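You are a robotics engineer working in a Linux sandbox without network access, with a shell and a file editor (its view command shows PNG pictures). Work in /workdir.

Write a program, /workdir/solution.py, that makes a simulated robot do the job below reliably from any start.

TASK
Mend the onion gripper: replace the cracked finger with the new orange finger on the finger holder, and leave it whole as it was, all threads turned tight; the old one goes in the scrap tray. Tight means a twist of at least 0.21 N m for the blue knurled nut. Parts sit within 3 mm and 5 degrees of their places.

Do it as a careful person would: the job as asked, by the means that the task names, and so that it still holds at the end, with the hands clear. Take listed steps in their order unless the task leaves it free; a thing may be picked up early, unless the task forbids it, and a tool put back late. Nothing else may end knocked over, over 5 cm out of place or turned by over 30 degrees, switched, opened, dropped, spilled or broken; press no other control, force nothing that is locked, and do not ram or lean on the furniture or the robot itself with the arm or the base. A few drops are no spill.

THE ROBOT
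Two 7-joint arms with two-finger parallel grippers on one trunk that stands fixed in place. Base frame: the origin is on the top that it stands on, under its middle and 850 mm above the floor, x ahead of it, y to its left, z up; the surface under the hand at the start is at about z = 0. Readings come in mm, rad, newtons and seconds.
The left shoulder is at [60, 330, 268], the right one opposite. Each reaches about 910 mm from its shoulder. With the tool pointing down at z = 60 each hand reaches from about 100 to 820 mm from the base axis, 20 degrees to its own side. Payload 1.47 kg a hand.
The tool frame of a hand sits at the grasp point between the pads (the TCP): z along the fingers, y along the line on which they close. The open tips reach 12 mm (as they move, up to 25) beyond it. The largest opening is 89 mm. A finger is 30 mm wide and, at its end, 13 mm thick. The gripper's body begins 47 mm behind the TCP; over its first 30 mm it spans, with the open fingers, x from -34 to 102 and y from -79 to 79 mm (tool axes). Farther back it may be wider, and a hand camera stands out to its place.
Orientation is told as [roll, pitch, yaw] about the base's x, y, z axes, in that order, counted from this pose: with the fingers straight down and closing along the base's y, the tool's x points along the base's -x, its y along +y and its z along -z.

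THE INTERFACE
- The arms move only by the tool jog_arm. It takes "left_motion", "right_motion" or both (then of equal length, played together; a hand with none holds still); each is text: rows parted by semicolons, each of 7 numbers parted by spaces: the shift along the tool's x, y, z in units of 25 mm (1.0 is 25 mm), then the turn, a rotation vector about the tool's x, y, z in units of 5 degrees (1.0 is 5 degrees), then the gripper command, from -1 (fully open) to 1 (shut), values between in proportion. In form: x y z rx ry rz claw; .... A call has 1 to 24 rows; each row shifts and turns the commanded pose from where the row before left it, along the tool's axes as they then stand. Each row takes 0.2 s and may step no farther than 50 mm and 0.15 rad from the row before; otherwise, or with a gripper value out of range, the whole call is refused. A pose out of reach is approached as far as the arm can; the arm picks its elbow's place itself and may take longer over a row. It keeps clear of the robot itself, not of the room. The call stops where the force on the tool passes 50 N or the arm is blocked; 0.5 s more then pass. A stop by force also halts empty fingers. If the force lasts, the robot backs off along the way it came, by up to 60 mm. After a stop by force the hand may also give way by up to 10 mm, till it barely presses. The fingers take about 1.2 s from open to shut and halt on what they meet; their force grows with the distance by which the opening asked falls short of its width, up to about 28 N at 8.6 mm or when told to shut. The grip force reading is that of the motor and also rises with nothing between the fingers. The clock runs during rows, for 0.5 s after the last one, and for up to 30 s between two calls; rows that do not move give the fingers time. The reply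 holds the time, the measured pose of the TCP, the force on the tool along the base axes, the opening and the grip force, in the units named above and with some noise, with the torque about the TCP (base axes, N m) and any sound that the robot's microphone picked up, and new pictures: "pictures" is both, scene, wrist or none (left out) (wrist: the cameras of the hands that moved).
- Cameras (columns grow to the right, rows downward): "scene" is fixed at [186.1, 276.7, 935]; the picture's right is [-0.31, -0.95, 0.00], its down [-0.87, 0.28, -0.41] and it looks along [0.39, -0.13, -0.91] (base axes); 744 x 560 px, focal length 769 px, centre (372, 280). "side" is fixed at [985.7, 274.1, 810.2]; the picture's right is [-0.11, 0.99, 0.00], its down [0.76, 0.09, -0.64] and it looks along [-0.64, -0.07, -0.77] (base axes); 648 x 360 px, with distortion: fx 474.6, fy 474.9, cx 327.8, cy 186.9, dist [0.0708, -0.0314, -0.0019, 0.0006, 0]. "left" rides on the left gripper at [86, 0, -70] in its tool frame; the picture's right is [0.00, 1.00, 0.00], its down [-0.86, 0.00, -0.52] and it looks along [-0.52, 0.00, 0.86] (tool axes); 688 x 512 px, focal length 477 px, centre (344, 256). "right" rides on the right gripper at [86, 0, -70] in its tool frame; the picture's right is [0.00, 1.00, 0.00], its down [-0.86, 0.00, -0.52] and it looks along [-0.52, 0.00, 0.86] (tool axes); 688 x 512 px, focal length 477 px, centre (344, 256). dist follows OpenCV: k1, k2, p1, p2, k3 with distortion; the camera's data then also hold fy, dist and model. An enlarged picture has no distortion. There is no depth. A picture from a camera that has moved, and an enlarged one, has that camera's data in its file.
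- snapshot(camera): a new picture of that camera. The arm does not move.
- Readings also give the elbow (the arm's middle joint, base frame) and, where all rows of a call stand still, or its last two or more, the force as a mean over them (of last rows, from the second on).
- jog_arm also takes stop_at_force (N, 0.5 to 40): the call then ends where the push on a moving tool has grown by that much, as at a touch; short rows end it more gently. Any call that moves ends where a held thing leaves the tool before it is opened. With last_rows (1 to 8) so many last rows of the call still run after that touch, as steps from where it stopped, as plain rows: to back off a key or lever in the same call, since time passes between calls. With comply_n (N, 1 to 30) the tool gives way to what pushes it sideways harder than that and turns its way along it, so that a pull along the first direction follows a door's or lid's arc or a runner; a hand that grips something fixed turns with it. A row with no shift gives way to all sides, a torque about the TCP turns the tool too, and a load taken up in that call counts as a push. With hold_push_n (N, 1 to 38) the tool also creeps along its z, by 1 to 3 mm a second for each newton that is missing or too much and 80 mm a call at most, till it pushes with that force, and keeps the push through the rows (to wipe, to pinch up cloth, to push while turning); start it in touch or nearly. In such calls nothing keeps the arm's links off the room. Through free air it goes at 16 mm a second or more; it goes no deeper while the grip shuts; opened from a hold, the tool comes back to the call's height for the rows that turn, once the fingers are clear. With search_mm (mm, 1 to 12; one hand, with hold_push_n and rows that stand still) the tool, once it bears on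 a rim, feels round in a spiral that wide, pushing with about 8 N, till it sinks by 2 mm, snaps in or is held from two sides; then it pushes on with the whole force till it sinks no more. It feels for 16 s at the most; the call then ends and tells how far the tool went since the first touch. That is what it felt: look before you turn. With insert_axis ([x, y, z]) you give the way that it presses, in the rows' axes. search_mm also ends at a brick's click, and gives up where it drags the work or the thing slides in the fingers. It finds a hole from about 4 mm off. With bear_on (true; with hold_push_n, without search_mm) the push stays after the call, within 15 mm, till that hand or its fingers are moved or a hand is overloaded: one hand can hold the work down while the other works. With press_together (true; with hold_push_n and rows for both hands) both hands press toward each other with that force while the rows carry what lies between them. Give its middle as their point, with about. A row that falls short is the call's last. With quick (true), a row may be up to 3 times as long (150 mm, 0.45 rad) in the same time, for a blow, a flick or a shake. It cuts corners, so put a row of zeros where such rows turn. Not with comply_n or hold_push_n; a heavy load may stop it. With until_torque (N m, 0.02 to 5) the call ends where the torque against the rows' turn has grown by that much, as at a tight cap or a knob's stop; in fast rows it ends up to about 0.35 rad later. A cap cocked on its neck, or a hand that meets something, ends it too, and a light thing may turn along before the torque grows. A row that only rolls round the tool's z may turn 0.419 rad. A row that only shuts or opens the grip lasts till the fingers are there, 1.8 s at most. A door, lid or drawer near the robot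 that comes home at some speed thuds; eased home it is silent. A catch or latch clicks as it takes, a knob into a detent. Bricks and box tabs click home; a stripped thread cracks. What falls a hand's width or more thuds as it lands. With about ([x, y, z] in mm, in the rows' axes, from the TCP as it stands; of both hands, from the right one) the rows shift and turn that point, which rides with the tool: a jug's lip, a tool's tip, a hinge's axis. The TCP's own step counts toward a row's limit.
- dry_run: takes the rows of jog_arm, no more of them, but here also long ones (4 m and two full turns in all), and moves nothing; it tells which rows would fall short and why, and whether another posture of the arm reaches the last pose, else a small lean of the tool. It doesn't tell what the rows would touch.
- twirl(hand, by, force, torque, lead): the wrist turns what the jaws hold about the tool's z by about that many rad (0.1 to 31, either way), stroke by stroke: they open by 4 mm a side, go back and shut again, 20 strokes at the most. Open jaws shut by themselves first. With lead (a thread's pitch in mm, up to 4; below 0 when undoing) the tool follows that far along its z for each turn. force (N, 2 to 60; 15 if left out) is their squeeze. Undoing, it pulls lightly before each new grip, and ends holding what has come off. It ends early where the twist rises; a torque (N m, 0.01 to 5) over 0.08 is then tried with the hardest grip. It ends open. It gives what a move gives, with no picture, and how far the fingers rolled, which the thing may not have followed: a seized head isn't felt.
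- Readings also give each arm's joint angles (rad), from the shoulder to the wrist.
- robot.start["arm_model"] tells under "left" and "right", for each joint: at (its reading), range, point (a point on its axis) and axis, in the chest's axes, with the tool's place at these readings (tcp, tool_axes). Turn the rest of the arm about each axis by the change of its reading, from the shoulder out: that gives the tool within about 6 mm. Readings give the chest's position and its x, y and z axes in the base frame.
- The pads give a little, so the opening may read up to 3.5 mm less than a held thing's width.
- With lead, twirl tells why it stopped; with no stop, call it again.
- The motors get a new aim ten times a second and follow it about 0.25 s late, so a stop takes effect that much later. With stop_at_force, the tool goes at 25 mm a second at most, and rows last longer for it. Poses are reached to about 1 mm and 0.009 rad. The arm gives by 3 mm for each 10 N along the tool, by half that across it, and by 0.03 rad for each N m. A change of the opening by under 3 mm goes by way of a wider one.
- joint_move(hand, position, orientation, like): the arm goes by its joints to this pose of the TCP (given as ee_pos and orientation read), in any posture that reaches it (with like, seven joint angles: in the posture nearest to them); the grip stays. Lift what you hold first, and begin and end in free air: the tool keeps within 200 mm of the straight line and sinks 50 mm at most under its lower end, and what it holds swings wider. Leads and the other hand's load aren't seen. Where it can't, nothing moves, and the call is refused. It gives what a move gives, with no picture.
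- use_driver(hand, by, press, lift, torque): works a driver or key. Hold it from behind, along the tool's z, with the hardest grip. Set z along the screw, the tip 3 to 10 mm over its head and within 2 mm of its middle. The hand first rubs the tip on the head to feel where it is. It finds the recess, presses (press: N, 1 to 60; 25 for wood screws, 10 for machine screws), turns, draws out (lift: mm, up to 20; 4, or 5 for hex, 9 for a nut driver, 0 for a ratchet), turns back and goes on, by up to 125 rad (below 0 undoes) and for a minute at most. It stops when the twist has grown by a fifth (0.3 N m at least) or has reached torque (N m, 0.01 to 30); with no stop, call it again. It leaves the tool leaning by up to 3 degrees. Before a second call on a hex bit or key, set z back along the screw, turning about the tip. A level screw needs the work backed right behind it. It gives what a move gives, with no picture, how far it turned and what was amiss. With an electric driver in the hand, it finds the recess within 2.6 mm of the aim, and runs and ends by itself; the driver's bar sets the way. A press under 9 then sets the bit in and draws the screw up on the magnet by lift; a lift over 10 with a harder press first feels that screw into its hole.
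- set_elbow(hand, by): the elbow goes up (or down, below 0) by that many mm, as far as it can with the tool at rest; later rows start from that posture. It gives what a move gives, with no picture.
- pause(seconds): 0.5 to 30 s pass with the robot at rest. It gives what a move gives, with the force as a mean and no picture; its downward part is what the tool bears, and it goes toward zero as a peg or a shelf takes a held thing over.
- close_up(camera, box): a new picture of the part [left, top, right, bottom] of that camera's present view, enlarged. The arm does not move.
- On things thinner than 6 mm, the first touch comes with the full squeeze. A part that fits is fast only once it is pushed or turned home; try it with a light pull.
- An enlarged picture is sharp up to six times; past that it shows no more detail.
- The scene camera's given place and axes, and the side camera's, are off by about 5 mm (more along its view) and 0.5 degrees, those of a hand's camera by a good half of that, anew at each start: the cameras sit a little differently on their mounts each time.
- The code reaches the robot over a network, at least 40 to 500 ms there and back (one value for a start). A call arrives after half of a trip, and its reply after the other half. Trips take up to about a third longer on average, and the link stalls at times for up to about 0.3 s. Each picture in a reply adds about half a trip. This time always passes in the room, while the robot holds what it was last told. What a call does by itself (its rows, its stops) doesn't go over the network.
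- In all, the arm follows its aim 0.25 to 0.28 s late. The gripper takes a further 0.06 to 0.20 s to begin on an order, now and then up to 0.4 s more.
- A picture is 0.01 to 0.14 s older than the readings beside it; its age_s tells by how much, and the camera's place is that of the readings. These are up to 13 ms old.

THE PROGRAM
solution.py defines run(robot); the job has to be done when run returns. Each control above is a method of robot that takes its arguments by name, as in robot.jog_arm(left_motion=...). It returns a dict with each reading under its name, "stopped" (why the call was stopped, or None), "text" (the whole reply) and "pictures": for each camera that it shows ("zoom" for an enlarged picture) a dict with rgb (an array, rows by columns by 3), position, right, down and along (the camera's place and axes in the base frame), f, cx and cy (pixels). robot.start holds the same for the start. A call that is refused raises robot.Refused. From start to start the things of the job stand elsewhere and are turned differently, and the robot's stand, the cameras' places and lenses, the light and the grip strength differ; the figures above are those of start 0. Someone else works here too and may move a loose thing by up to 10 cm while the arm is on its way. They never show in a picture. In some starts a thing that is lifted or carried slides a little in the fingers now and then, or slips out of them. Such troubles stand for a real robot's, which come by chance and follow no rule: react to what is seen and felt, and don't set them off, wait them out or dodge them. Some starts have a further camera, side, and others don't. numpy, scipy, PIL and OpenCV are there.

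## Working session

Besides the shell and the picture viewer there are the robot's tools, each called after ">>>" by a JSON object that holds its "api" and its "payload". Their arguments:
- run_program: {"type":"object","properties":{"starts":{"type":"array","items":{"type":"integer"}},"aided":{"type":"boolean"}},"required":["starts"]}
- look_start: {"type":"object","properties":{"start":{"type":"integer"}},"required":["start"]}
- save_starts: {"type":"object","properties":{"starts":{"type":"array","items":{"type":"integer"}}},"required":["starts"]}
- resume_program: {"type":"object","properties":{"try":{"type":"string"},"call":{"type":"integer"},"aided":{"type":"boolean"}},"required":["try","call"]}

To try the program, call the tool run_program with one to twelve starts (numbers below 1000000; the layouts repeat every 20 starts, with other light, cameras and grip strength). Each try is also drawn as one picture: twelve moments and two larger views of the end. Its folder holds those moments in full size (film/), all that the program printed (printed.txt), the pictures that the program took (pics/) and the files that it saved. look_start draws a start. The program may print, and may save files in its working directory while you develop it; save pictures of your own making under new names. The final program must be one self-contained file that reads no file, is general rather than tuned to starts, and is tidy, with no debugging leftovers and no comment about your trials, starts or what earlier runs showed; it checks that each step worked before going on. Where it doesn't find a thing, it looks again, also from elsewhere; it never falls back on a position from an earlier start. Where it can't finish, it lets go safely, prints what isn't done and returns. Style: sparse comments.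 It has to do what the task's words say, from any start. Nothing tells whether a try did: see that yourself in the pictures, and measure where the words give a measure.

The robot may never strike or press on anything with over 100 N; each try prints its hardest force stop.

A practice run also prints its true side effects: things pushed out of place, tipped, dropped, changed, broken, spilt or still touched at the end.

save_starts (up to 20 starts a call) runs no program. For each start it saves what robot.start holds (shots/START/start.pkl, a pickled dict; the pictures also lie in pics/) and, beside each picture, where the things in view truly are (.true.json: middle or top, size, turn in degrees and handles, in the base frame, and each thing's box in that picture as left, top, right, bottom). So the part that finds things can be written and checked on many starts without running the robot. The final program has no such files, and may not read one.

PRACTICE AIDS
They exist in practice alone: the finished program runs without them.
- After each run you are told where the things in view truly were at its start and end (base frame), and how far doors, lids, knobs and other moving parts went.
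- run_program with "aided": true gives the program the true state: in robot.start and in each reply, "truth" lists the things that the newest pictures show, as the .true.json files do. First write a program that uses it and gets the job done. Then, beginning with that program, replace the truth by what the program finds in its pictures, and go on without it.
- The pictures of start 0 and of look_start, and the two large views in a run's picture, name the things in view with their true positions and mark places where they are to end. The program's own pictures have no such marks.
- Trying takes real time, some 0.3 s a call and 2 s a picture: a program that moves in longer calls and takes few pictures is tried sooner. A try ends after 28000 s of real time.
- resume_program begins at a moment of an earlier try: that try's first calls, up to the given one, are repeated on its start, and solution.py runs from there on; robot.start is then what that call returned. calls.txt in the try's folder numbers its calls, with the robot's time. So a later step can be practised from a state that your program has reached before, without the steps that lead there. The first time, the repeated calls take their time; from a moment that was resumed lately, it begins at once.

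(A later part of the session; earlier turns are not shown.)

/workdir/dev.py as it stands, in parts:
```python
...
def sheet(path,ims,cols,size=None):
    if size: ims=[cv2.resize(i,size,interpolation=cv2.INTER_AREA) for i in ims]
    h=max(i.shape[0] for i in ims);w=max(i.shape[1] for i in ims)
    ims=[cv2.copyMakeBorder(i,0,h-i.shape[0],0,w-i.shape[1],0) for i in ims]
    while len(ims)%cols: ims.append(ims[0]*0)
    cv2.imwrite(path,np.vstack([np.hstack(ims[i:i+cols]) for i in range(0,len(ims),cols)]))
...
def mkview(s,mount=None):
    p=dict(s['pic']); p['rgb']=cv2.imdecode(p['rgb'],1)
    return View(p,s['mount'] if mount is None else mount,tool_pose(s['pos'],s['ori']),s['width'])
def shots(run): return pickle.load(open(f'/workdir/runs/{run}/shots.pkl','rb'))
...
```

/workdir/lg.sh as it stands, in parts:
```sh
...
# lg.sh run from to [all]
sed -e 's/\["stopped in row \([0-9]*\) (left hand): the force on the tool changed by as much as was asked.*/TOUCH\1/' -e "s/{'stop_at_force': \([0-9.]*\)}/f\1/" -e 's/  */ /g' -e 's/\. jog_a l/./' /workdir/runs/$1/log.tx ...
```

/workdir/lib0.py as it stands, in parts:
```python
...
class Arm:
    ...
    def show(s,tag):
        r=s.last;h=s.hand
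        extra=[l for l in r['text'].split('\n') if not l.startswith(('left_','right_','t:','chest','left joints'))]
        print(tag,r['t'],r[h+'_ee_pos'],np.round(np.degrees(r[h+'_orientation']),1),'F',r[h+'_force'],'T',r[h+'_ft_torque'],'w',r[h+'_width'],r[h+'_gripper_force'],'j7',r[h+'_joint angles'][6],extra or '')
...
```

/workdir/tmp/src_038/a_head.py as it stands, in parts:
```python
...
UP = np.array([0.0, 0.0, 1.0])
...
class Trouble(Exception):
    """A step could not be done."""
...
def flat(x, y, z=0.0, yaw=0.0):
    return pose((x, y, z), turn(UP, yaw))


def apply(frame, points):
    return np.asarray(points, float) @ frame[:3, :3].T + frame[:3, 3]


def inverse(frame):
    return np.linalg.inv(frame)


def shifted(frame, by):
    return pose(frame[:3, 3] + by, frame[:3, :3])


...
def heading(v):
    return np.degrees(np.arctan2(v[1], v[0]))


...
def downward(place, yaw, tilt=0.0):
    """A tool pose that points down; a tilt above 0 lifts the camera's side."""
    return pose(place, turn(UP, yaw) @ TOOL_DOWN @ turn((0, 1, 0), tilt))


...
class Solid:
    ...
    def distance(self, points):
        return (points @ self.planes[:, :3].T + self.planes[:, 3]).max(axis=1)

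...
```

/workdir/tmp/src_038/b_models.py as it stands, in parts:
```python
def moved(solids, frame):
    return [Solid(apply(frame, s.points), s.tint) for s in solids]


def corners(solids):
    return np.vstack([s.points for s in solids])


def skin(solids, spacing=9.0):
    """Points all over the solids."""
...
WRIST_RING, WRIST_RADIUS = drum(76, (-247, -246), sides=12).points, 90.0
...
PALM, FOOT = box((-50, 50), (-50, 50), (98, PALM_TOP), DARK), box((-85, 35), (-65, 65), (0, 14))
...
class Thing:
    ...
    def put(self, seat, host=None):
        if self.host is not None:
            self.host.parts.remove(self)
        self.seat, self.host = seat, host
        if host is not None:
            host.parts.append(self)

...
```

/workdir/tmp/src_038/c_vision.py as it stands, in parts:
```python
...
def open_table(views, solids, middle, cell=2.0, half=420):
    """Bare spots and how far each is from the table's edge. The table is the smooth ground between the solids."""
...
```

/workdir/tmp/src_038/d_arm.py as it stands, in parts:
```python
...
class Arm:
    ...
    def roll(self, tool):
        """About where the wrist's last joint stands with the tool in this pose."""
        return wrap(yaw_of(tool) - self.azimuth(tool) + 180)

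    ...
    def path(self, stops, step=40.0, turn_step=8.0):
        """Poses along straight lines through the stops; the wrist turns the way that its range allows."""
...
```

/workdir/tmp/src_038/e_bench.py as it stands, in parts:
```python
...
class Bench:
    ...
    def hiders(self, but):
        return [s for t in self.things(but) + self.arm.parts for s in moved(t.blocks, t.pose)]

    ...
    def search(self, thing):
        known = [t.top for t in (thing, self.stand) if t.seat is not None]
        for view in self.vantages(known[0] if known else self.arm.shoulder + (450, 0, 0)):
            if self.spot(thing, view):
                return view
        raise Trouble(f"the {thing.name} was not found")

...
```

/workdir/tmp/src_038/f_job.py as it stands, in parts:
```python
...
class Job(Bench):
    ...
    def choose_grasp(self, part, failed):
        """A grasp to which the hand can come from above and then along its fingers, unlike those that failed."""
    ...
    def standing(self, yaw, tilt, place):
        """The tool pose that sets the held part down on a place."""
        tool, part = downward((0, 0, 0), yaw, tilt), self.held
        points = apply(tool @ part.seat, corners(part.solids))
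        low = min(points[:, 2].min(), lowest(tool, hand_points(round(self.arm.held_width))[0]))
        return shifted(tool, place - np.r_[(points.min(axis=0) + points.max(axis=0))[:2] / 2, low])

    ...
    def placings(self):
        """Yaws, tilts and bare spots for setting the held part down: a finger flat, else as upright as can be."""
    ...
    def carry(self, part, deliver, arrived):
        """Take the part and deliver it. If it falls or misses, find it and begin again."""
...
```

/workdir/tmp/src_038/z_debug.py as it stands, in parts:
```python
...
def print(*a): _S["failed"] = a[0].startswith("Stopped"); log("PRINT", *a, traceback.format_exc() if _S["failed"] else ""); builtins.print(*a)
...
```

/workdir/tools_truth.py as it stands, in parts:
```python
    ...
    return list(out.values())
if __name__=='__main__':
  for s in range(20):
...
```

>>> {"api": "run_program", "payload": {"starts": [300,301,302,303,304,305,306,307,308,309]}}

```text
start 300: the program ran to its end; ended at 665 s after 357 calls; force stops 0; side effects: none; picture: runs/038_start300/film.png
truly, at the start (base frame, mm): onion gripper middle [537.0, 365.0, 77.0], turned 161.0 degrees; orange finger middle [531.0, 350.0, 76.0], turned 161.0 degrees; orange finger middle [575.0, 371.0, 76.0], turned -109.0 degrees; orange finger middle [510.0, 393.0, 76.0], turned -109.0 degrees; orange finger middle [435.0, 195.0, 62.0], turned 70.0 degrees; round cover middle [542.0, 382.0, 132.0], turned 161.0 degrees; blue knurled nut middle [543.0, 382.0, 149.0], turned 161.0 degrees; cracked finger middle [554.0, 414.0, 76.0], turned 161.0 degrees; grip scrap top [594.0, 69.0, 4.0], turned 69.0 degrees; scrap tray middle [594.0, 69.0, 13.0], turned 69.0 degrees; onion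 middle [258.0, 417.0, 31.0], turned 0.0 degrees; finger holder middle [435.0, 195.0, 47.0], turned 70.0 degrees; onion middle [266.0, 496.0, 36.0], turned 0.0 degrees; onion middle [250.0, 20.0, 31.0], turned 0.0 degrees; onion middle [124.0, 510.0, 33.0], turned 0.0 degrees
truly, at the end (base frame, mm): onion gripper middle [537.0, 366.0, 77.0], turned 161.0 degrees; orange finger middle [532.0, 350.0, 76.0], turned 161.0 degrees; orange finger middle [575.0, 371.0, 76.0], turned -109.0 degrees; orange finger middle [510.0, 393.0, 76.0], turned -109.0 degrees; orange finger middle [554.0, 415.0, 76.0], turned 161.0 degrees; round cover middle [543.0, 383.0, 132.0], turned 161.0 degrees; blue knurled nut middle [543.0, 382.0, 149.0], turned 67.0 degrees; cracked finger middle [595.0, 74.0, 11.0], turned -21.0 degrees; grip scrap top [594.0, 69.0, 4.0], turned 69.0 degrees; finger holder middle [435.0, 195.0, 47.0], turned 70.0 degrees; onion middle [258.0, 417.0, 31.0], turned 0.0 degrees; onion middle [266.0, 496.0, 36.0], turned 0.0 degrees; onion middle [179.0, -620.0, 36.0], turned 0.0 degrees; onion middle [240.0, -310.0, 36.0], turned 0.0 degrees; onion middle [40.0, -470.0, 36.0], turned 0.0 degrees; scrap tray middle [594.0, 69.0, 13.0], turned 69.0 degrees
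The onion gripper is mended.

start 301: the program ran to its end; ended at 660 s after 354 calls; force stops 0; side effects: none; picture: runs/038_start301/film.png
truly, at the start (base frame, mm): onion gripper middle [456.0, 298.0, 77.0], turned 171.0 degrees; orange finger middle [454.0, 281.0, 76.0], turned 171.0 degrees; orange finger middle [493.0, 310.0, 76.0], turned -99.0 degrees; orange finger middle [425.0, 320.0, 76.0], turned -99.0 degrees; orange finger middle [475.0, 81.0, 62.0], turned 59.0 degrees; round cover middle [459.0, 315.0, 132.0], turned 172.0 degrees; blue knurled nut middle [459.0, 315.0, 149.0], turned 171.0 degrees; cracked finger middle [464.0, 348.0, 76.0], turned 171.0 degrees; grip scrap top [589.0, 128.0, 4.0], turned 89.0 degrees; onion middle [216.0, 446.0, 36.0], turned 0.0 degrees; finger holder middle [475.0, 81.0, 47.0], turned 59.0 degrees; onion middle [208.0, 367.0, 31.0], turned 0.0 degrees; scrap tray middle [589.0, 128.0, 13.0], turned 89.0 degrees; onion middle [74.0, 460.0, 33.0], turned 0.0 degrees; onion middle [200.0, -30.0, 31.0], turned 0.0 degrees
truly, at the end (base frame, mm): onion gripper middle [456.0, 297.0, 77.0], turned 171.0 degrees; orange finger middle [454.0, 281.0, 76.0], turned 171.0 degrees; orange finger middle [493.0, 310.0, 76.0], turned -99.0 degrees; orange finger middle [425.0, 320.0, 76.0], turned -99.0 degrees; orange finger middle [465.0, 349.0, 76.0], turned 172.0 degrees; round cover middle [459.0, 315.0, 132.0], turned 172.0 degrees; blue knurled nut middle [459.0, 315.0, 149.0], turned -106.0 degrees; cracked finger middle [591.0, 133.0, 11.0], turned -1.0 degrees; grip scrap top [589.0, 127.0, 4.0], turned 89.0 degrees; finger holder middle [475.0, 81.0, 47.0], turned 59.0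 degrees; scrap tray middle [589.0, 127.0, 13.0], turned 89.0 degrees; onion middle [208.0, 367.0, 31.0], turned 0.0 degrees; onion middle [216.0, 446.0, 36.0], turned 0.0 degrees; onion middle [190.0, -360.0, 36.0], turned 0.0 degrees; onion middle [129.0, -670.0, 36.0], turned 0.0 degrees
The onion gripper is mended.

start 302: the program ran to its end; ended at 634 s after 354 calls; force stops 0; side effects: none; picture: runs/038_start302/film.png
truly, at the start (base frame, mm): onion gripper middle [480.0, 361.0, 77.0], turned -177.0 degrees; orange finger middle [481.0, 345.0, 76.0], turned -177.0 degrees; orange finger middle [513.0, 381.0, 76.0], turned -87.0 degrees; orange finger middle [445.0, 377.0, 76.0], turned -87.0 degrees; orange finger middle [583.0, 193.0, 62.0], turned 51.0 degrees; round cover middle [479.0, 379.0, 132.0], turned -177.0 degrees; blue knurled nut middle [479.0, 379.0, 149.0], turned -177.0 degrees; cracked finger middle [477.0, 412.0, 76.0], turned -177.0 degrees; grip scrap top [620.0, 353.0, 4.0], turned 95.0 degrees; onion middle [266.0, 496.0, 36.0], turned 0.0 degrees; onion middle [258.0, 417.0, 31.0], turned 0.0 degrees; finger holder middle [583.0, 193.0, 47.0], turned 51.0 degrees; onion middle [250.0, 20.0, 31.0], turned 0.0 degrees; onion middle [124.0, 510.0, 33.0], turned 0.0 degrees; scrap tray middle [620.0, 353.0, 13.0], turned 95.0 degrees
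truly, at the end (base frame, mm): onion gripper middle [478.0, 363.0, 77.0], turned -175.0 degrees; orange finger middle [479.0, 346.0, 76.0], turned -175.0 degrees; orange finger middle [510.0, 383.0, 76.0], turned -85.0 degrees; orange finger middle [442.0, 377.0, 76.0], turned -85.0 degrees; orange finger middle [473.0, 414.0, 76.0], turned -175.0 degrees; round cover middle [476.0, 380.0, 132.0], turned 175.0 degrees; blue knurled nut middle [476.0, 380.0, 149.0], turned 67.0 degrees; cracked finger middle [618.0, 361.0, 11.0], turned 6.0 degrees; grip scrap top [620.0, 353.0, 4.0], turned 95.0 degrees; onion middle [258.0, 417.0, 31.0], turned 0.0 degrees; onion middle [266.0, 496.0, 36.0], turned 0.0 degrees; scrap tray middle [620.0, 353.0, 13.0], turned 95.0 degrees; finger holder middle [583.0, 193.0, 47.0], turned 51.0 degrees; onion middle [179.0, -620.0, 36.0], turned 0.0 degrees; onion middle [240.0, -310.0, 36.0], turned 0.0 degrees; onion middle [124.0, 510.0, 33.0], turned 0.0 degrees
The onion gripper is mended.

start 303: the program ran to its end; ended at 621 s after 355 calls; force stops 0; side effects: none; picture: runs/038_start303/film.png
truly, at the start (base frame, mm): onion gripper middle [551.0, 359.0, 77.0], turned -176.0 degrees; orange finger middle [552.0, 343.0, 76.0], turned -176.0 degrees; orange finger middle [584.0, 379.0, 76.0], turned -86.0 degrees; orange finger middle [516.0, 374.0, 76.0], turned -86.0 degrees; orange finger middle [500.0, 155.0, 62.0], turned 86.0 degrees; round cover middle [549.0, 376.0, 132.0], turned -175.0 degrees; blue knurled nut middle [550.0, 376.0, 149.0], turned -176.0 degrees; cracked finger middle [547.0, 410.0, 76.0], turned -176.0 degrees; grip scrap top [547.0, 18.0, 4.0], turned 120.0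 degrees; onion middle [250.0, 20.0, 31.0], turned 0.0 degrees; onion middle [258.0, 417.0, 31.0], turned 0.0 degrees; finger holder middle [500.0, 155.0, 47.0], turned 86.0 degrees; onion middle [266.0, 496.0, 36.0], turned 0.0 degrees; scrap tray middle [547.0, 18.0, 13.0], turned 120.0 degrees; onion middle [124.0, 510.0, 33.0], turned 0.0 degrees
truly, at the end (base frame, mm): onion gripper middle [548.0, 361.0, 77.0], turned -174.0 degrees; orange finger middle [550.0, 345.0, 76.0], turned -174.0 degrees; orange finger middle [580.0, 382.0, 76.0], turned -84.0 degrees; orange finger middle [513.0, 375.0, 76.0], turned -84.0 degrees; orange finger middle [543.0, 412.0, 76.0], turned -174.0 degrees; round cover middle [547.0, 379.0, 132.0], turned -173.0 degrees; blue knurled nut middle [546.0, 378.0, 149.0], turned 46.0 degrees; cracked finger middle [543.0, 22.0, 11.0], turned 30.0 degrees; grip scrap top [547.0, 18.0, 4.0], turned 120.0 degrees; finger holder middle [500.0, 155.0, 47.0], turned 86.0 degrees; onion middle [179.0, -620.0, 36.0], turned 0.0 degrees; onion middle [258.0, 417.0, 31.0], turned 0.0 degrees; onion middle [240.0, -310.0, 36.0], turned 0.0 degrees; onion middle [266.0, 496.0, 36.0], turned 0.0 degrees; onion middle [40.0, -470.0, 36.0], turned 0.0 degrees; scrap tray middle [547.0, 18.0, 13.0], turned 120.0 degrees
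The onion gripper is mended.

start 304: the program ran to its end; ended at 596 s after 348 calls; force stops 0; side effects: none; picture: runs/038_start304/film.png
truly, at the start (base frame, mm): onion gripper middle [503.0, 354.0, 77.0], turned -172.0 degrees; orange finger middle [505.0, 338.0, 76.0], turned -172.0 degrees; orange finger middle [534.0, 376.0, 76.0], turned -82.0 degrees; orange finger middle [467.0, 366.0, 76.0], turned -82.0 degrees; orange finger middle [472.0, 210.0, 62.0], turned 79.0 degrees; round cover middle [500.0, 371.0, 132.0], turned -172.0 degrees; blue knurled nut middle [500.0, 371.0, 149.0], turned -172.0 degrees; cracked finger middle [496.0, 405.0, 76.0], turned -172.0 degrees; grip scrap top [531.0, 57.0, 4.0], turned 72.0 degrees; scrap tray middle [531.0, 57.0, 13.0], turned 72.0 degrees; onion middle [266.0, 496.0, 36.0], turned 0.0 degrees; onion middle [258.0, 417.0, 31.0], turned 0.0 degrees; finger holder middle [472.0, 210.0, 47.0], turned 79.0 degrees; onion middle [250.0, 20.0, 31.0], turned 0.0 degrees; onion middle [124.0, 510.0, 33.0], turned 0.0 degrees
truly, at the end (base frame, mm): onion gripper middle [503.0, 354.0, 77.0], turned -172.0 degrees; orange finger middle [505.0, 338.0, 76.0], turned -172.0 degrees; orange finger middle [534.0, 376.0, 76.0], turned -82.0 degrees; orange finger middle [466.0, 367.0, 76.0], turned -82.0 degrees; orange finger middle [496.0, 405.0, 76.0], turned -172.0 degrees; round cover middle [500.0, 372.0, 132.0], turned -172.0 degrees; blue knurled nut middle [500.0, 371.0, 149.0], turned 156.0 degrees; cracked finger middle [534.0, 61.0, 11.0], turned -18.0 degrees; grip scrap top [531.0, 57.0, 4.0], turned 72.0 degrees; finger holder middle [472.0, 210.0, 47.0], turned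 79.0 degrees; onion middle [258.0, 417.0, 31.0], turned 0.0 degrees; onion middle [266.0, 496.0, 36.0], turned 0.0 degrees; onion middle [179.0, -620.0, 36.0], turned 0.0 degrees; onion middle [240.0, -310.0, 36.0], turned 0.0 degrees; onion middle [40.0, -470.0, 36.0], turned 0.0 degrees; scrap tray middle [531.0, 57.0, 13.0], turned 72.0 degrees
The onion gripper is mended.

start 305: the program ran to its end; ended at 636 s after 375 calls; force stops 0; side effects: none; picture: runs/038_start305/film.png
truly, at the start (base frame, mm): onion gripper middle [573.0, 380.0, 77.0], turned 177.0 degrees; orange finger middle [572.0, 363.0, 76.0], turned 177.0 degrees; orange finger middle [608.0, 395.0, 76.0], turned -93.0 degrees; orange finger middle [540.0, 399.0, 76.0], turned -93.0 degrees; orange finger middle [518.0, 140.0, 62.0], turned 69.0 degrees; round cover middle [574.0, 397.0, 132.0], turned 177.0 degrees; blue knurled nut middle [574.0, 397.0, 149.0], turned 177.0 degrees; cracked finger middle [576.0, 431.0, 76.0], turned 177.0 degrees; grip scrap top [640.0, 142.0, 4.0], turned 84.0 degrees; onion middle [266.0, 496.0, 36.0], turned 0.0 degrees; onion middle [258.0, 417.0, 31.0], turned 0.0 degrees; finger holder middle [518.0, 140.0, 47.0], turned 69.0 degrees; onion middle [250.0, 20.0, 31.0], turned 0.0 degrees; onion middle [124.0, 510.0, 33.0], turned 0.0 degrees; scrap tray middle [640.0, 142.0, 13.0], turned 84.0 degrees
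truly, at the end (base frame, mm): onion gripper middle [573.0, 380.0, 77.0], turned 177.0 degrees; orange finger middle [572.0, 363.0, 76.0], turned 177.0 degrees; orange finger middle [608.0, 395.0, 76.0], turned -93.0 degrees; orange finger middle [540.0, 399.0, 76.0], turned -93.0 degrees; orange finger middle [576.0, 431.0, 76.0], turned 176.0 degrees; round cover middle [575.0, 398.0, 132.0], turned -178.0 degrees; blue knurled nut middle [574.0, 397.0, 149.0], turned -83.0 degrees; cracked finger middle [638.0, 141.0, 11.0], turned 174.0 degrees; grip scrap top [640.0, 142.0, 4.0], turned 84.0 degrees; finger holder middle [518.0, 140.0, 47.0], turned 69.0 degrees; scrap tray middle [640.0, 142.0, 13.0], turned 84.0 degrees; onion middle [179.0, -620.0, 36.0], turned 0.0 degrees; onion middle [240.0, -310.0, 36.0], turned 0.0 degrees; onion middle [258.0, 417.0, 31.0], turned 0.0 degrees; onion middle [40.0, -470.0, 36.0], turned 0.0 degrees; onion middle [266.0, 496.0, 36.0], turned 0.0 degrees
The onion gripper is mended.

start 306: the program ran to its end; ended at 626 s after 375 calls; force stops 0; side effects: none; picture: runs/038_start306/film.png
truly, at the start (base frame, mm): onion gripper middle [475.0, 350.0, 77.0], turned 170.0 degrees; orange finger middle [472.0, 333.0, 76.0], turned 170.0 degrees; orange finger middle [512.0, 361.0, 76.0], turned -100.0 degrees; orange finger middle [445.0, 372.0, 76.0], turned -100.0 degrees; orange finger middle [503.0, 141.0, 62.0], turned 103.0 degrees; round cover middle [478.0, 367.0, 132.0], turned 170.0 degrees; blue knurled nut middle [478.0, 367.0, 149.0], turned 170.0 degrees; cracked finger middle [484.0, 400.0, 76.0], turned 170.0 degrees; grip scrap top [597.0, -16.0, 4.0], turned 72.0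 degrees; finger holder middle [503.0, 141.0, 47.0], turned 103.0 degrees; onion middle [250.0, 20.0, 31.0], turned 0.0 degrees; onion middle [266.0, 496.0, 36.0], turned 0.0 degrees; onion middle [258.0, 417.0, 31.0], turned 0.0 degrees; scrap tray middle [597.0, -16.0, 13.0], turned 72.0 degrees
truly, at the end (base frame, mm): onion gripper middle [475.0, 350.0, 77.0], turned 171.0 degrees; orange finger middle [473.0, 334.0, 76.0], turned 171.0 degrees; orange finger middle [511.0, 362.0, 76.0], turned -99.0 degrees; orange finger middle [444.0, 373.0, 76.0], turned -99.0 degrees; orange finger middle [483.0, 401.0, 76.0], turned 171.0 degrees; round cover middle [478.0, 368.0, 132.0], turned 172.0 degrees; blue knurled nut middle [478.0, 367.0, 149.0], turned 134.0 degrees; cracked finger middle [600.0, -7.0, 11.0], turned -17.0 degrees; grip scrap top [597.0, -16.0, 4.0], turned 72.0 degrees; onion middle [258.0, 417.0, 31.0], turned 0.0 degrees; onion middle [266.0, 496.0, 36.0], turned 0.0 degrees; finger holder middle [503.0, 141.0, 47.0], turned 103.0 degrees; onion middle [179.0, -620.0, 36.0], turned 0.0 degrees; onion middle [240.0, -310.0, 36.0], turned 0.0 degrees; onion middle [124.0, 510.0, 33.0], turned 0.0 degrees; onion middle [40.0, -470.0, 36.0], turned 0.0 degrees
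The onion gripper is mended.

start 307: the program ran to its end; ended at 654 s after 344 calls; force stops 0; side effects: none; picture: runs/038_start307/film.png
truly, at the start (base frame, mm): onion gripper middle [514.0, 364.0, 77.0], turned 164.0 degrees; orange finger middle [510.0, 348.0, 76.0], turned 164.0 degrees; orange finger middle [552.0, 371.0, 76.0], turned -106.0 degrees; orange finger middle [486.0, 390.0, 76.0], turned -106.0 degrees; orange finger middle [511.0, 122.0, 62.0], turned 130.0 degrees; round cover middle [519.0, 381.0, 132.0], turned 164.0 degrees; blue knurled nut middle [519.0, 381.0, 149.0], turned 164.0 degrees; cracked finger middle [528.0, 413.0, 76.0], turned 164.0 degrees; grip scrap top [615.0, 29.0, 4.0], turned 97.0 degrees; onion middle [266.0, 496.0, 36.0], turned 0.0 degrees; onion middle [258.0, 417.0, 31.0], turned 0.0 degrees; finger holder middle [511.0, 122.0, 47.0], turned 130.0 degrees; onion middle [250.0, 20.0, 31.0], turned 0.0 degrees; onion middle [124.0, 510.0, 33.0], turned 0.0 degrees; scrap tray middle [615.0, 29.0, 13.0], turned 97.0 degrees
truly, at the end (base frame, mm): onion gripper middle [514.0, 364.0, 77.0], turned 164.0 degrees; orange finger middle [510.0, 348.0, 76.0], turned 164.0 degrees; orange finger middle [552.0, 372.0, 76.0], turned -106.0 degrees; orange finger middle [486.0, 390.0, 76.0], turned -106.0 degrees; orange finger middle [529.0, 414.0, 76.0], turned 164.0 degrees; round cover middle [519.0, 381.0, 132.0], turned 164.0 degrees; blue knurled nut middle [519.0, 381.0, 149.0], turned 138.0 degrees; cracked finger middle [612.0, 34.0, 11.0], turned 7.0 degrees; grip scrap top [615.0, 29.0, 4.0], turned 97.0 degrees; onion middle [258.0, 417.0, 31.0], turned 0.0 degrees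; onion middle [266.0, 496.0, 36.0], turned 0.0 degrees; finger holder middle [511.0, 122.0, 47.0], turned 130.0 degrees; onion middle [179.0, -620.0, 36.0], turned 0.0 degrees; onion middle [240.0, -310.0, 36.0], turned 0.0 degrees; onion middle [40.0, -470.0, 36.0], turned 0.0 degrees; onion middle [124.0, 510.0, 33.0], turned 0.0 degrees
The onion gripper is mended.

start 308: the program ran to its end; ended at 655 s after 361 calls; force stops 0; side effects: none; picture: runs/038_start308/film.png
truly, at the start (base frame, mm): onion gripper middle [557.0, 364.0, 77.0], turned 162.0 degrees; orange finger middle [552.0, 348.0, 76.0], turned 162.0 degrees; orange finger middle [595.0, 370.0, 76.0], turned -108.0 degrees; orange finger middle [531.0, 392.0, 76.0], turned -108.0 degrees; orange finger middle [575.0, 233.0, 62.0], turned 92.0 degrees; round cover middle [563.0, 381.0, 132.0], turned 162.0 degrees; blue knurled nut middle [563.0, 381.0, 149.0], turned 162.0 degrees; cracked finger middle [574.0, 413.0, 76.0], turned 162.0 degrees; grip scrap top [599.0, 104.0, 4.0], turned 64.0 degrees; onion middle [266.0, 496.0, 36.0], turned 0.0 degrees; scrap tray middle [599.0, 104.0, 13.0], turned 64.0 degrees; onion middle [258.0, 417.0, 31.0], turned 0.0 degrees; onion middle [250.0, 20.0, 31.0], turned 0.0 degrees; finger holder middle [575.0, 233.0, 47.0], turned 92.0 degrees; onion middle [124.0, 510.0, 33.0], turned 0.0 degrees; onion middle [265.0, 874.0, 37.0], turned 0.0 degrees
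truly, at the end (base frame, mm): onion gripper middle [557.0, 364.0, 77.0], turned 162.0 degrees; orange finger middle [552.0, 348.0, 76.0], turned 161.0 degrees; orange finger middle [595.0, 370.0, 76.0], turned -108.0 degrees; orange finger middle [531.0, 391.0, 76.0], turned -108.0 degrees; orange finger middle [574.0, 413.0, 76.0], turned 162.0 degrees; round cover middle [563.0, 381.0, 132.0], turned 162.0 degrees; blue knurled nut middle [563.0, 381.0, 149.0], turned 21.0 degrees; cracked finger middle [602.0, 109.0, 11.0], turned -26.0 degrees; grip scrap top [599.0, 104.0, 4.0], turned 64.0 degrees; finger holder middle [575.0, 233.0, 47.0], turned 92.0 degrees; onion middle [258.0, 417.0, 31.0], turned 0.0 degrees; onion middle [266.0, 496.0, 36.0], turned 0.0 degrees; onion middle [179.0, -620.0, 36.0], turned 0.0 degrees; scrap tray middle [599.0, 104.0, 13.0], turned 64.0 degrees; onion middle [240.0, -310.0, 36.0], turned 0.0 degrees; onion middle [40.0, -470.0, 36.0], turned 0.0 degrees
The onion gripper is mended.

start 309: the program ran to its end; ended at 540 s after 259 calls; force stops 0; side effects: none; picture: runs/038_start309/film.png
truly, at the start (base frame, mm): onion gripper middle [509.0, 353.0, 77.0], turned 166.0 degrees; orange finger middle [505.0, 337.0, 76.0], turned 166.0 degrees; orange finger middle [546.0, 362.0, 76.0], turned -104.0 degrees; orange finger middle [480.0, 378.0, 76.0], turned -104.0 degrees; orange finger middle [502.0, 181.0, 62.0], turned 98.0 degrees; round cover middle [513.0, 370.0, 132.0], turned 166.0 degrees; blue knurled nut middle [513.0, 370.0, 149.0], turned 166.0 degrees; cracked finger middle [521.0, 403.0, 76.0], turned 166.0 degrees; grip scrap top [644.0, 66.0, 4.0], turned 93.0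 degrees; onion middle [266.0, 496.0, 36.0], turned 0.0 degrees; onion middle [250.0, 20.0, 31.0], turned 0.0 degrees; finger holder middle [502.0, 181.0, 47.0], turned 98.0 degrees; onion middle [258.0, 417.0, 31.0], turned 0.0 degrees; onion middle [124.0, 510.0, 33.0], turned 0.0 degrees; scrap tray middle [644.0, 66.0, 13.0], turned 93.0 degrees
truly, at the end (base frame, mm): onion gripper middle [509.0, 353.0, 77.0], turned 166.0 degrees; orange finger middle [505.0, 337.0, 76.0], turned 166.0 degrees; orange finger middle [546.0, 362.0, 76.0], turned -104.0 degrees; orange finger middle [480.0, 378.0, 76.0], turned -104.0 degrees; orange finger middle [554.0, 250.0, 7.0], turned -77.0 degrees; round cover middle [505.0, 45.0, 9.0], turned 151.0 degrees; blue knurled nut middle [623.0, 253.0, 8.0], turned 91.0 degrees; cracked finger middle [646.0, 74.0, 11.0], turned 3.0 degrees; grip scrap top [644.0, 66.0, 4.0], turned 93.0 degrees; finger holder middle [502.0, 181.0, 47.0], turned 98.0 degrees; scrap tray middle [644.0, 66.0, 13.0], turned 93.0 degrees; onion middle [258.0, 417.0, 31.0], turned 0.0 degrees; onion middle [179.0, -620.0, 36.0], turned 0.0 degrees; onion middle [266.0, 496.0, 36.0], turned 0.0 degrees; onion middle [240.0, -310.0, 36.0], turned 0.0 degrees; onion middle [40.0, -470.0, 36.0], turned 0.0 degrees
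Looking again: the cover slipped out of the jaws.
Looking again: the new finger slipped out of the jaws.
Stopped: there is no room to take the new finger. Not done: fit the new finger, put the cover back, screw the nut on, tighten the nut.
```

View /workdir/runs/038_start309/film.png

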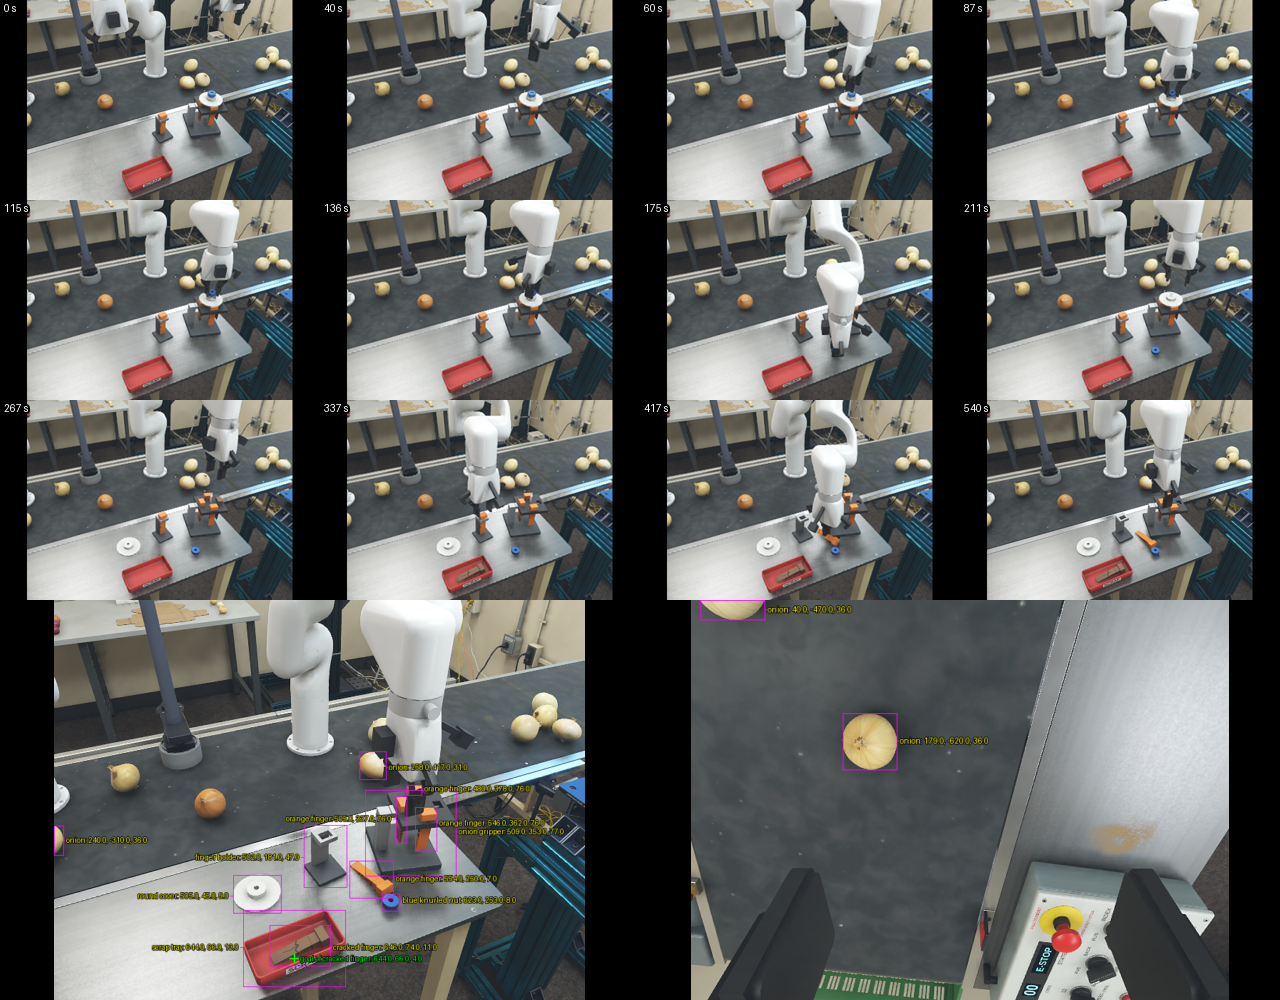

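```bash
cd /workdir; ls runs/038_start309 runs/038_start309/film; ls runs/038_start309/pics | tail -12; tail -50 runs/038_start309/calls.txt | cut -c1-150
```

```text
runs/038_start309:
calls.txt
film
film.png
pics
printed.txt
solution.py

runs/038_start309/film:
00_0s.png
01_40s.png
02_60s.png
03_87s.png
04_115s.png
05_136s.png
06_175s.png
07_211s.png
08_267s.png
09_337s.png
10_417s.png
11_540s.png
283_left.json
283_left.png
286_left.json
286_left.png
289_left.json
289_left.png
291_left.json
291_left.png
293_left.json
293_left.png
295_left.json
295_left.png
210 395.2 s jog_arm
211 395.4 s snapshot
212 398.7 s jog_arm
213 398.8 s snapshot
214 399.7 s dry_run
215 401.6 s jog_arm
216 403.8 s jog_arm
217 409.3 s jog_arm
218 410.3 s jog_arm
219 413.4 s jog_arm
220 416.8 s jog_arm
221 418.6 s jog_arm
222 420.5 s jog_arm
223 422.2 s jog_arm
224 422.3 s snapshot
225 425.7 s jog_arm
226 425.8 s snapshot
227 431.6 s jog_arm
228 433.2 s jog_arm
229 433.4 s snapshot
230 460.0 s jog_arm
231 460.1 s snapshot
232 463.6 s jog_arm
233 463.8 s snapshot
234 464.6 s dry_run
235 466.5 s jog_arm
236 468.7 s jog_arm
237 474.2 s jog_arm
238 475.2 s jog_arm
239 479.7 s jog_arm
240 481.6 s jog_arm
241 483.4 s jog_arm
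242 485.9 s jog_arm
243 486.0 s snapshot
244 489.4 s jog_arm
245 489.5 s snapshot
246 496.1 s jog_arm
247 498.3 s jog_arm
248 498.5 s snapshot
249 527.4 s jog_arm
250 527.6 s snapshot
251 531.0 s jog_arm
252 531.1 s snapshot
253 532.5 s jog_arm
254 532.7 s snapshot
255 536.0 s jog_arm
256 536.2 s snapshot
257 536.9 s dry_run
258 538.5 s jog_arm
259 539.6 s jog_arm
```

```bash
cd /workdir; cat dev.py | head -60; ls tmp | head -80; ls shots | head -30; nproc; python3 - <<'E'
import pickle
s=pickle.load(open('/workdir/shots/0/start.pkl','rb')) if __import__('os').path.exists('/workdir/shots/0/start.pkl') else None
print(s['arm_model']['left'] if s else None)
E
```

```text
import glob,pickle,json,sys
src=''.join(open(f).read() for f in sorted(glob.glob('/workdir/src/[a-y]_*.py')))
exec(compile(src,'solution','exec'))
np.set_printoptions(precision=2,suppress=True,linewidth=170)
def tool_pose(p,o): return pose(p,Rotation.from_euler('xyz',o).as_matrix()@TOOL_DOWN)
def draw(view,items,scale=2,box_=None,allsil=True):
    im=cv2.resize(np.clip(view.rgb,0,255).astype(np.uint8)[...,::-1],None,fx=scale,fy=scale,interpolation=cv2.INTER_CUBIC).copy()
    for solids,frame in items:
        for s in solids:
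            px=(view.project(apply(frame,s.points))+.5)*scale-.5
            h=cv2.convexHull(px.astype(np.float32))
            cv2.polylines(im,[np.round(h*16).astype(np.int32)],True,(0,255,0) if s.tint else (255,0,255),1,cv2.LINE_AA,4)
    if box_: im=im[box_[1]*scale:box_[3]*scale,box_[0]*scale:box_[2]*scale]
    return im
def sheet(path,ims,cols,size=None):
    if size: ims=[cv2.resize(i,size,interpolation=cv2.INTER_AREA) for i in ims]
    h=max(i.shape[0] for i in ims);w=max(i.shape[1] for i in ims)
    ims=[cv2.copyMakeBorder(i,0,h-i.shape[0],0,w-i.shape[1],0) for i in ims]
    while len(ims)%cols: ims.append(ims[0]*0)
    cv2.imwrite(path,np.vstack([np.hstack(ims[i:i+cols]) for i in range(0,len(ims),cols)]))
def truth(T,name): return [t for t in T if t['name']==name]
def mkview(s,mount=None):
    p=dict(s['pic']); p['rgb']=cv2.imdecode(p['rgb'],1)
    return View(p,s['mount'] if mount is None else mount,tool_pose(s['pos'],s['ori']),s['width'])
def shots(run): return pickle.load(open(f'/workdir/runs/{run}/shots.pkl','rb'))
class R: start=pickle.load(open('/workdir/shots/0/start.pkl','rb'))
a.png
b.png
base.py
cover_views.png
log.txt
m.png
resume_test.py
sc0.png
sc12.png
sc18.png
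sc6.png
sol_013.py
sol_017_debug.py
sol_025_debug.py
sol_027.py
sol_038.py
spots.png
src_013
src_017
src_027
src_038
view_cover.py
0
1
10
11
12
13
14
15
16
17
18
19
2
3
4
5
6
7
8
9
2
{'at': [-0.75311, -0.68434, 0.22986, 2.15583, 0.14521, 1.65632, 2.58047], 'range': [[-3.05433, 3.05433], [-2.02458, 2.05949], [-3.05433, 3.05433], [-0.05236, 3.15905], [-3.05433, 3.05433], [-1.65806, 3.10669], [-3.05433, 3.05433]], 'point': [[60.0, 330.0, 0.0], [60.0, 330.0, 0.0], [-75.2, 203.3, 227.1], [-38.1, 221.7, 259.4], [251.3, 390.3, 365.0], [251.3, 390.3, 365.0], [315.6, 430.8, 268.0]], 'axis': [[0.0, 0.0, -1.0], [-0.6839, 0.7296, 0.0], [0.4613, 0.4323, -0.7748], [-0.5371, 0.8312, 0.1441], [-0.8435, -0.5303, -0.0854], [-0.5322, 0.8466, -0.0001], [-0.0001, 0.0001, 1.0]], 'slides': [False, False, False, False, False, False, False], 'tcp': [315.6, 430.8, 118.2], 'tool_axes': [[-1.0, 0.0, -0.0001], [-0.0001, 1.0, -0.0001], [0.0001, -0.0001, -1.0]]}
```

```bash
cd /workdir; cat > tmp/layouts.py <<'E'
# gather, per layout, the measured bench (stand, holder, tray, spots) from logged runs
exec(open('/workdir/dev.py').read())
import os,re
out={}
for run in sorted(glob.glob('/workdir/runs/0[23]*_start*'),reverse=True):
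    L=int(run.split('start')[1])%20
    if L in out or not os.path.exists(run+'/shots.pkl') or not os.path.exists(run+'/log.txt'): continue
    log=open(run+'/log.txt').read().split('\n')
    try: k=next(i for i,l in enumerate(log) if '> carry' in l)
    except StopIteration: continue
    n=int(log[k].split()[1][1:]); P={}
    for l in log[:k]:
        m=re.search(r'(onion gripper|finger holder|scrap tray) \[(\S+) (\S+) (\S+) y(\S+) l',l)
        if m: P[m[1]]=flat(float(m[2]),float(m[3]),0,float(m[5]))
    if len(P)<3: continue
    sh=[s for s in shots(os.path.basename(run)) if s['n']<=n][-3:]
    j=Job(R); j.stand.put(P['onion gripper']); j.holder.put(P['finger holder']); j.tray.put(P['scrap tray'])
    middle=np.mean([t.top for t in (j.stand,j.holder,j.tray)],axis=0)*(1,1,0)
    spots,margins=open_table([mkview(s) for s in sh],j.hiders(None),middle)
    out[L]=dict(P=P,spots=spots,margins=margins)
    print(L,os.path.basename(run),len(spots),spots.min(0)[:2],spots.max(0)[:2],P['onion gripper'][:2,3])
pickle.dump(out,open('/workdir/tmp/layouts.pkl','wb'))
print(sorted(out))
E
python3 tmp/layouts.py
```

```text
6 037_start226 903 [ 426.07 -227.3 ] [666.07 422.7 ] [477.8 366.6]
3 037_start223 764 [ 431.77 -207.53] [671.77 422.47] [549.2 376.3]
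19 037_start219 867 [ 375.47 -189.93] [615.47 420.07] [417.8 375. ]
18 037_start218 880 [ 379.47 -196.8 ] [619.47 413.2 ] [445.6 363.6]
17 037_start217 828 [ 429.27 -209.13] [669.27 370.87] [585.2 317. ]
16 037_start216 898 [ 434.3  -208.27] [664.3  421.73] [496.5 359.7]
15 037_start215 693 [ 431.67 -145.43] [671.67 424.57] [557.6 366.5]
14 037_start214 838 [177.3  -33.03] [417.3  566.97] [224.1 525.5]
13 037_start213 818 [ 426.9 -268.1] [666.9 371.9] [551.2 323.3]
12 037_start212 754 [ 431.87 -187.47] [671.87 422.53] [567.9 375. ]
11 037_start211 771 [ 429.1  -198.73] [669.1  421.27] [512.7 371. ]
10 037_start210 696 [ 432.97 -168.67] [662.97 421.33] [595.9 370.2]
8 036_start8 756 [ 428.93 -150.8 ] [668.93 419.2 ] [562.6 380.8]
7 036_start7 897 [ 427.47 -213.23] [667.47 416.77] [518.3 380.6]
5 036_start5 831 [ 427.13 -163.33] [667.13 416.67] [574.  397.5]
1 036_start1 802 [ 377.97 -216.37] [617.97 373.63] [459.1 314.6]
2 035_start2 662 [430.27 -82.13] [670.27 267.87] [478.8 379. ]
4 032_start144 762 [ 430.47 -177.63] [670.47 422.37] [499.9 371.4]
0 032_start140 723 [ 434.27 -175.23] [664.27 414.77] [542.7 381.7]
9 025_start129 793 [ 432.2  -183.73] [662.2  426.27] [512.4 370.5]
[0, 1, 2, 3, 4, 5, 6, 7, 8, 9, 10, 11, 12, 13, 14, 15, 16, 17, 18, 19]
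```

```bash
cd /workdir; cat > tmp/mc.py <<'E'
# offline: how often can a fallen part be taken again (geometry only)?
exec(open('/workdir/dev.py').read())
import time,collections
LAY=pickle.load(open('/workdir/tmp/layouts.pkl','rb'))
def reach_ok(arm,tool):
    d=np.linalg.norm(apply(tool,WRIST_RING)-arm.shoulder,axis=1)
    return d.min()<635 and d.max()>200
class FakeArm(Arm):
    @property
    def pose(s): return s.__dict__.get('aim',downward((500,300,250),180))
    @property
    def wrist(s): return s.roll(s.aim)
    def reaches(s,stops): return all(reach_ok(s,t) for t in stops[1:])
    def grip(s,o): s.opening=o
    def feel(s,goal,force=4,step=4): s.aim=goal; return force!=2
    def rise(s,h,force=12): return True
class FakeJob(Job):
    def approach(s,tool): s.arm.aim=tool; return True
    def find(s,part): pass
    def pick(s,part):
        tool,width,_=s.choose_grasp(part,[]); s.arm.aim=tool; part.put(inverse(tool)@part.pose,s.arm); s.arm.held_width=width; s.ev.append('p')
    def unscrew(s): s.pick(s.nut)
    def set_aside(s):
        way=next(s.placings(),None)
        if way is None: raise Trouble('no place')
        tool=s.standing(*way); s.arm.aim=tool; part=s.held; at=tool@part.seat
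        rest=max(part.rests,key=lambda r:r[2,:3]@at[2,:3]) if isinstance(part,Finger) else part.rests[0]
        if isinstance(part,Finger):
            rest=part.rests[0] if abs(at[2,1])>.7 else part.rests[1]
            at=flat(*at[:2,3],0,heading(at[:3,2])-heading(rest[:3,2]))@rest
        else: at=flat(*at[:2,3],0,0)@rest
        part.put(at); s.ev.append('a')
    def drag_out(s,part):
        r=Job.drag_out(s,part); s.ev.append('d' if r else 'X'); return r
def bench(L):
    j=FakeJob(R); j.arm=FakeArm(R,'left'); j.arm.aim=downward((500,300,250),180); j.ev=[]; l=LAY[L]
    j.stand.put(l['P']['onion gripper']); j.holder.put(l['P']['finger holder']); j.tray.put(l['P']['scrap tray'])
    j.spots,j.margins=l['spots'].copy(),l['margins'].copy(); j.old=j.fingers[0]; j.slot=j.old.seat
    return j
def case(seed,show=None):
    rng=np.random.default_rng(seed); L=seed%20; j=bench(L); kind=('nut','cover','old','new')[seed//20%4]
    S=j.stand.pose[:3,3]
    j.pick(j.nut); j.set_aside(); goal=j.nut.pose[:3,3]
    if kind!='nut': j.pick(j.cover); j.set_aside(); goal=j.cover.pose[:3,3]
    if kind=='old': goal=j.tray.pose[:3,3]
    if kind=='new': j.old.put(j.tray.pose@flat(34,0,4,90)@j.old.rests[0]); goal=j.holder.pose[:3,3]
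    part=getattr(j,kind); part.put(None); solids=j.hiders(part); lo,hi=j.spots.min(0)-25,j.spots.max(0)+25
    for _ in range(2000):
        p=S+(goal-S)*rng.random()*(1 if kind!='old' else .6)+np.r_[rng.normal(0,45,2),0]; p[2]=0
        rest=part.rests[rng.choice({'nut':[0,0,1,1,2],'cover':[0,0,1]}.get(kind,[0,0,0,1]))]
        at=flat(0,0,0,rng.uniform(0,360))@rest; at=shifted(at,p-apply(at,corners(part.solids).mean(0))*(1,1,0))
        pts=apply(at,skin(part.solids,4))
        if np.any(p[:2]<lo[:2]) or np.any(p[:2]>hi[:2]): continue
        if min(s.distance(pts).min() for s in solids)>0.5: break
        at=shifted(at,14*UP); pts=pts+14*UP
        if apply(j.stand.pose,FOOT.points).size and FOOT.distance(apply(inverse(j.stand.pose),[p+7*UP]))[0]<-6 and min(s.distance(pts).min() for s in solids)>-0.1: break
    part.put(at); j.ev=[]; first=at; t=time.process_time(); done=[]
    try: j.carry(part,lambda:done.append(1),lambda _:bool(done)); res='ok'
    except Trouble as e: res='FAIL '+str(e)
    if show is not None: show.append((j,part,first))
    return seed,kind,res,''.join(j.ev),np.round(apply(inverse(j.stand.pose),first[:3,3])),round(time.process_time()-t)
def picture(j,part,first):
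    im=np.full((420,420,3),255,np.uint8); c=j.stand.pose[:2,3]+(0,-90)
    px=lambda p:np.int32(210+(np.atleast_2d(p)[:,:2]-c)*(1,-1))
    for p in px(j.spots): cv2.circle(im,tuple(map(int,p)),1,(200,230,200),-1)
    for s in j.hiders(part): cv2.polylines(im,[cv2.convexHull(px(s.points))],True,(0,0,0) if s.top>50 else (150,150,150))
    for f,col in ((first,(255,0,0)),(part.pose,(0,0,255))):
        for s in moved(part.solids,f): cv2.polylines(im,[cv2.convexHull(px(s.points))],True,col)
    return im
if __name__=='__main__':
    from multiprocessing import Pool
    a,b=int(sys.argv[1]),int(sys.argv[2])
    with Pool(2) as p: res=p.map(case,range(a,b),chunksize=4)
    pickle.dump(res,open('/workdir/tmp/mc_res.pkl','wb'))
    for k in ('nut','cover','old','new'):
        r=[x for x in res if x[1]==k]; print(k,sum(x[2]=='ok' for x in r),'/',len(r),collections.Counter(x[3] for x in r).most_common(12),'cpu',np.mean([x[5] for x in r]).round(1))
    print('fails',[x[0] for x in res if x[2]!='ok'])
E
export OMP_NUM_THREADS=1 OPENBLAS_NUM_THREADS=1; time python3 tmp/mc.py 0 160
```

```text
nut 33 / 40 [('pap', 25), ('X', 7), ('p', 5), ('dpap', 3)] cpu 1.4
cover 39 / 40 [('p', 23), ('pap', 12), ('padp', 3), ('paddpap', 1), ('X', 1)] cpu 1.4
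old 29 / 40 [('pap', 14), ('X', 10), ('p', 7), ('dpap', 5), ('dp', 2), ('dddpap', 1), ('dddp', 1)] cpu 2.0
new 26 / 40 [('X', 12), ('pap', 12), ('p', 6), ('dpap', 4), ('dp', 3), ('ddpap', 2), ('ddp', 1)] cpu 1.7
fails [12, 40, 47, 48, 55, 57, 60, 64, 68, 70, 75, 77, 79, 83, 88, 89, 95, 98, 99, 111, 120, 121, 132, 133, 135, 139, 144, 151, 153, 154, 155, 156, 159]
real	2m40.678s
user	4m52.078s
sys	0m15.939s
```

```bash
cd /workdir; cat > tmp/mc_show.py <<'E'
import sys
args=sys.argv[1:]; __name__='x'
exec(open('/workdir/tmp/mc.py').read())
def one(s):
    sh=[]; r=case(s,sh); im=picture(*sh[0])[40:380,60:400].copy(); cv2.putText(im,"%d %s %s z%.0f"%(s,r[1],r[3],sh[0][1].bottom),(2,14),0,.5,(0,0,0)); return im
__name__='__main__'
from multiprocessing import Pool
with Pool(2) as p: ims=p.map(one,[int(a) for a in args])
sheet('/workdir/tmp/m.png',ims,6,(260,260))
E
export OMP_NUM_THREADS=1 OPENBLAS_NUM_THREADS=1; python3 tmp/mc_show.py 12 40 47 48 55 57 60 64 68 70 75 77 79 83 88 89 95 98 99 111 120 121 132 133 135 139 144 151 153 154
```

```text
Traceback (most recent call last):
  File "/workdir/tmp/mc_show.py", line 8, in <module>
    with Pool(2) as p: ims=p.map(one,[int(a) for a in args])
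                           ~~~~~^^^^^^^^^^^^^^^^^^^^^^^^^^^^
_pickle.PicklingError: Can't pickle <function one at 0x7fd375793740>: import of module 'x' failed
```

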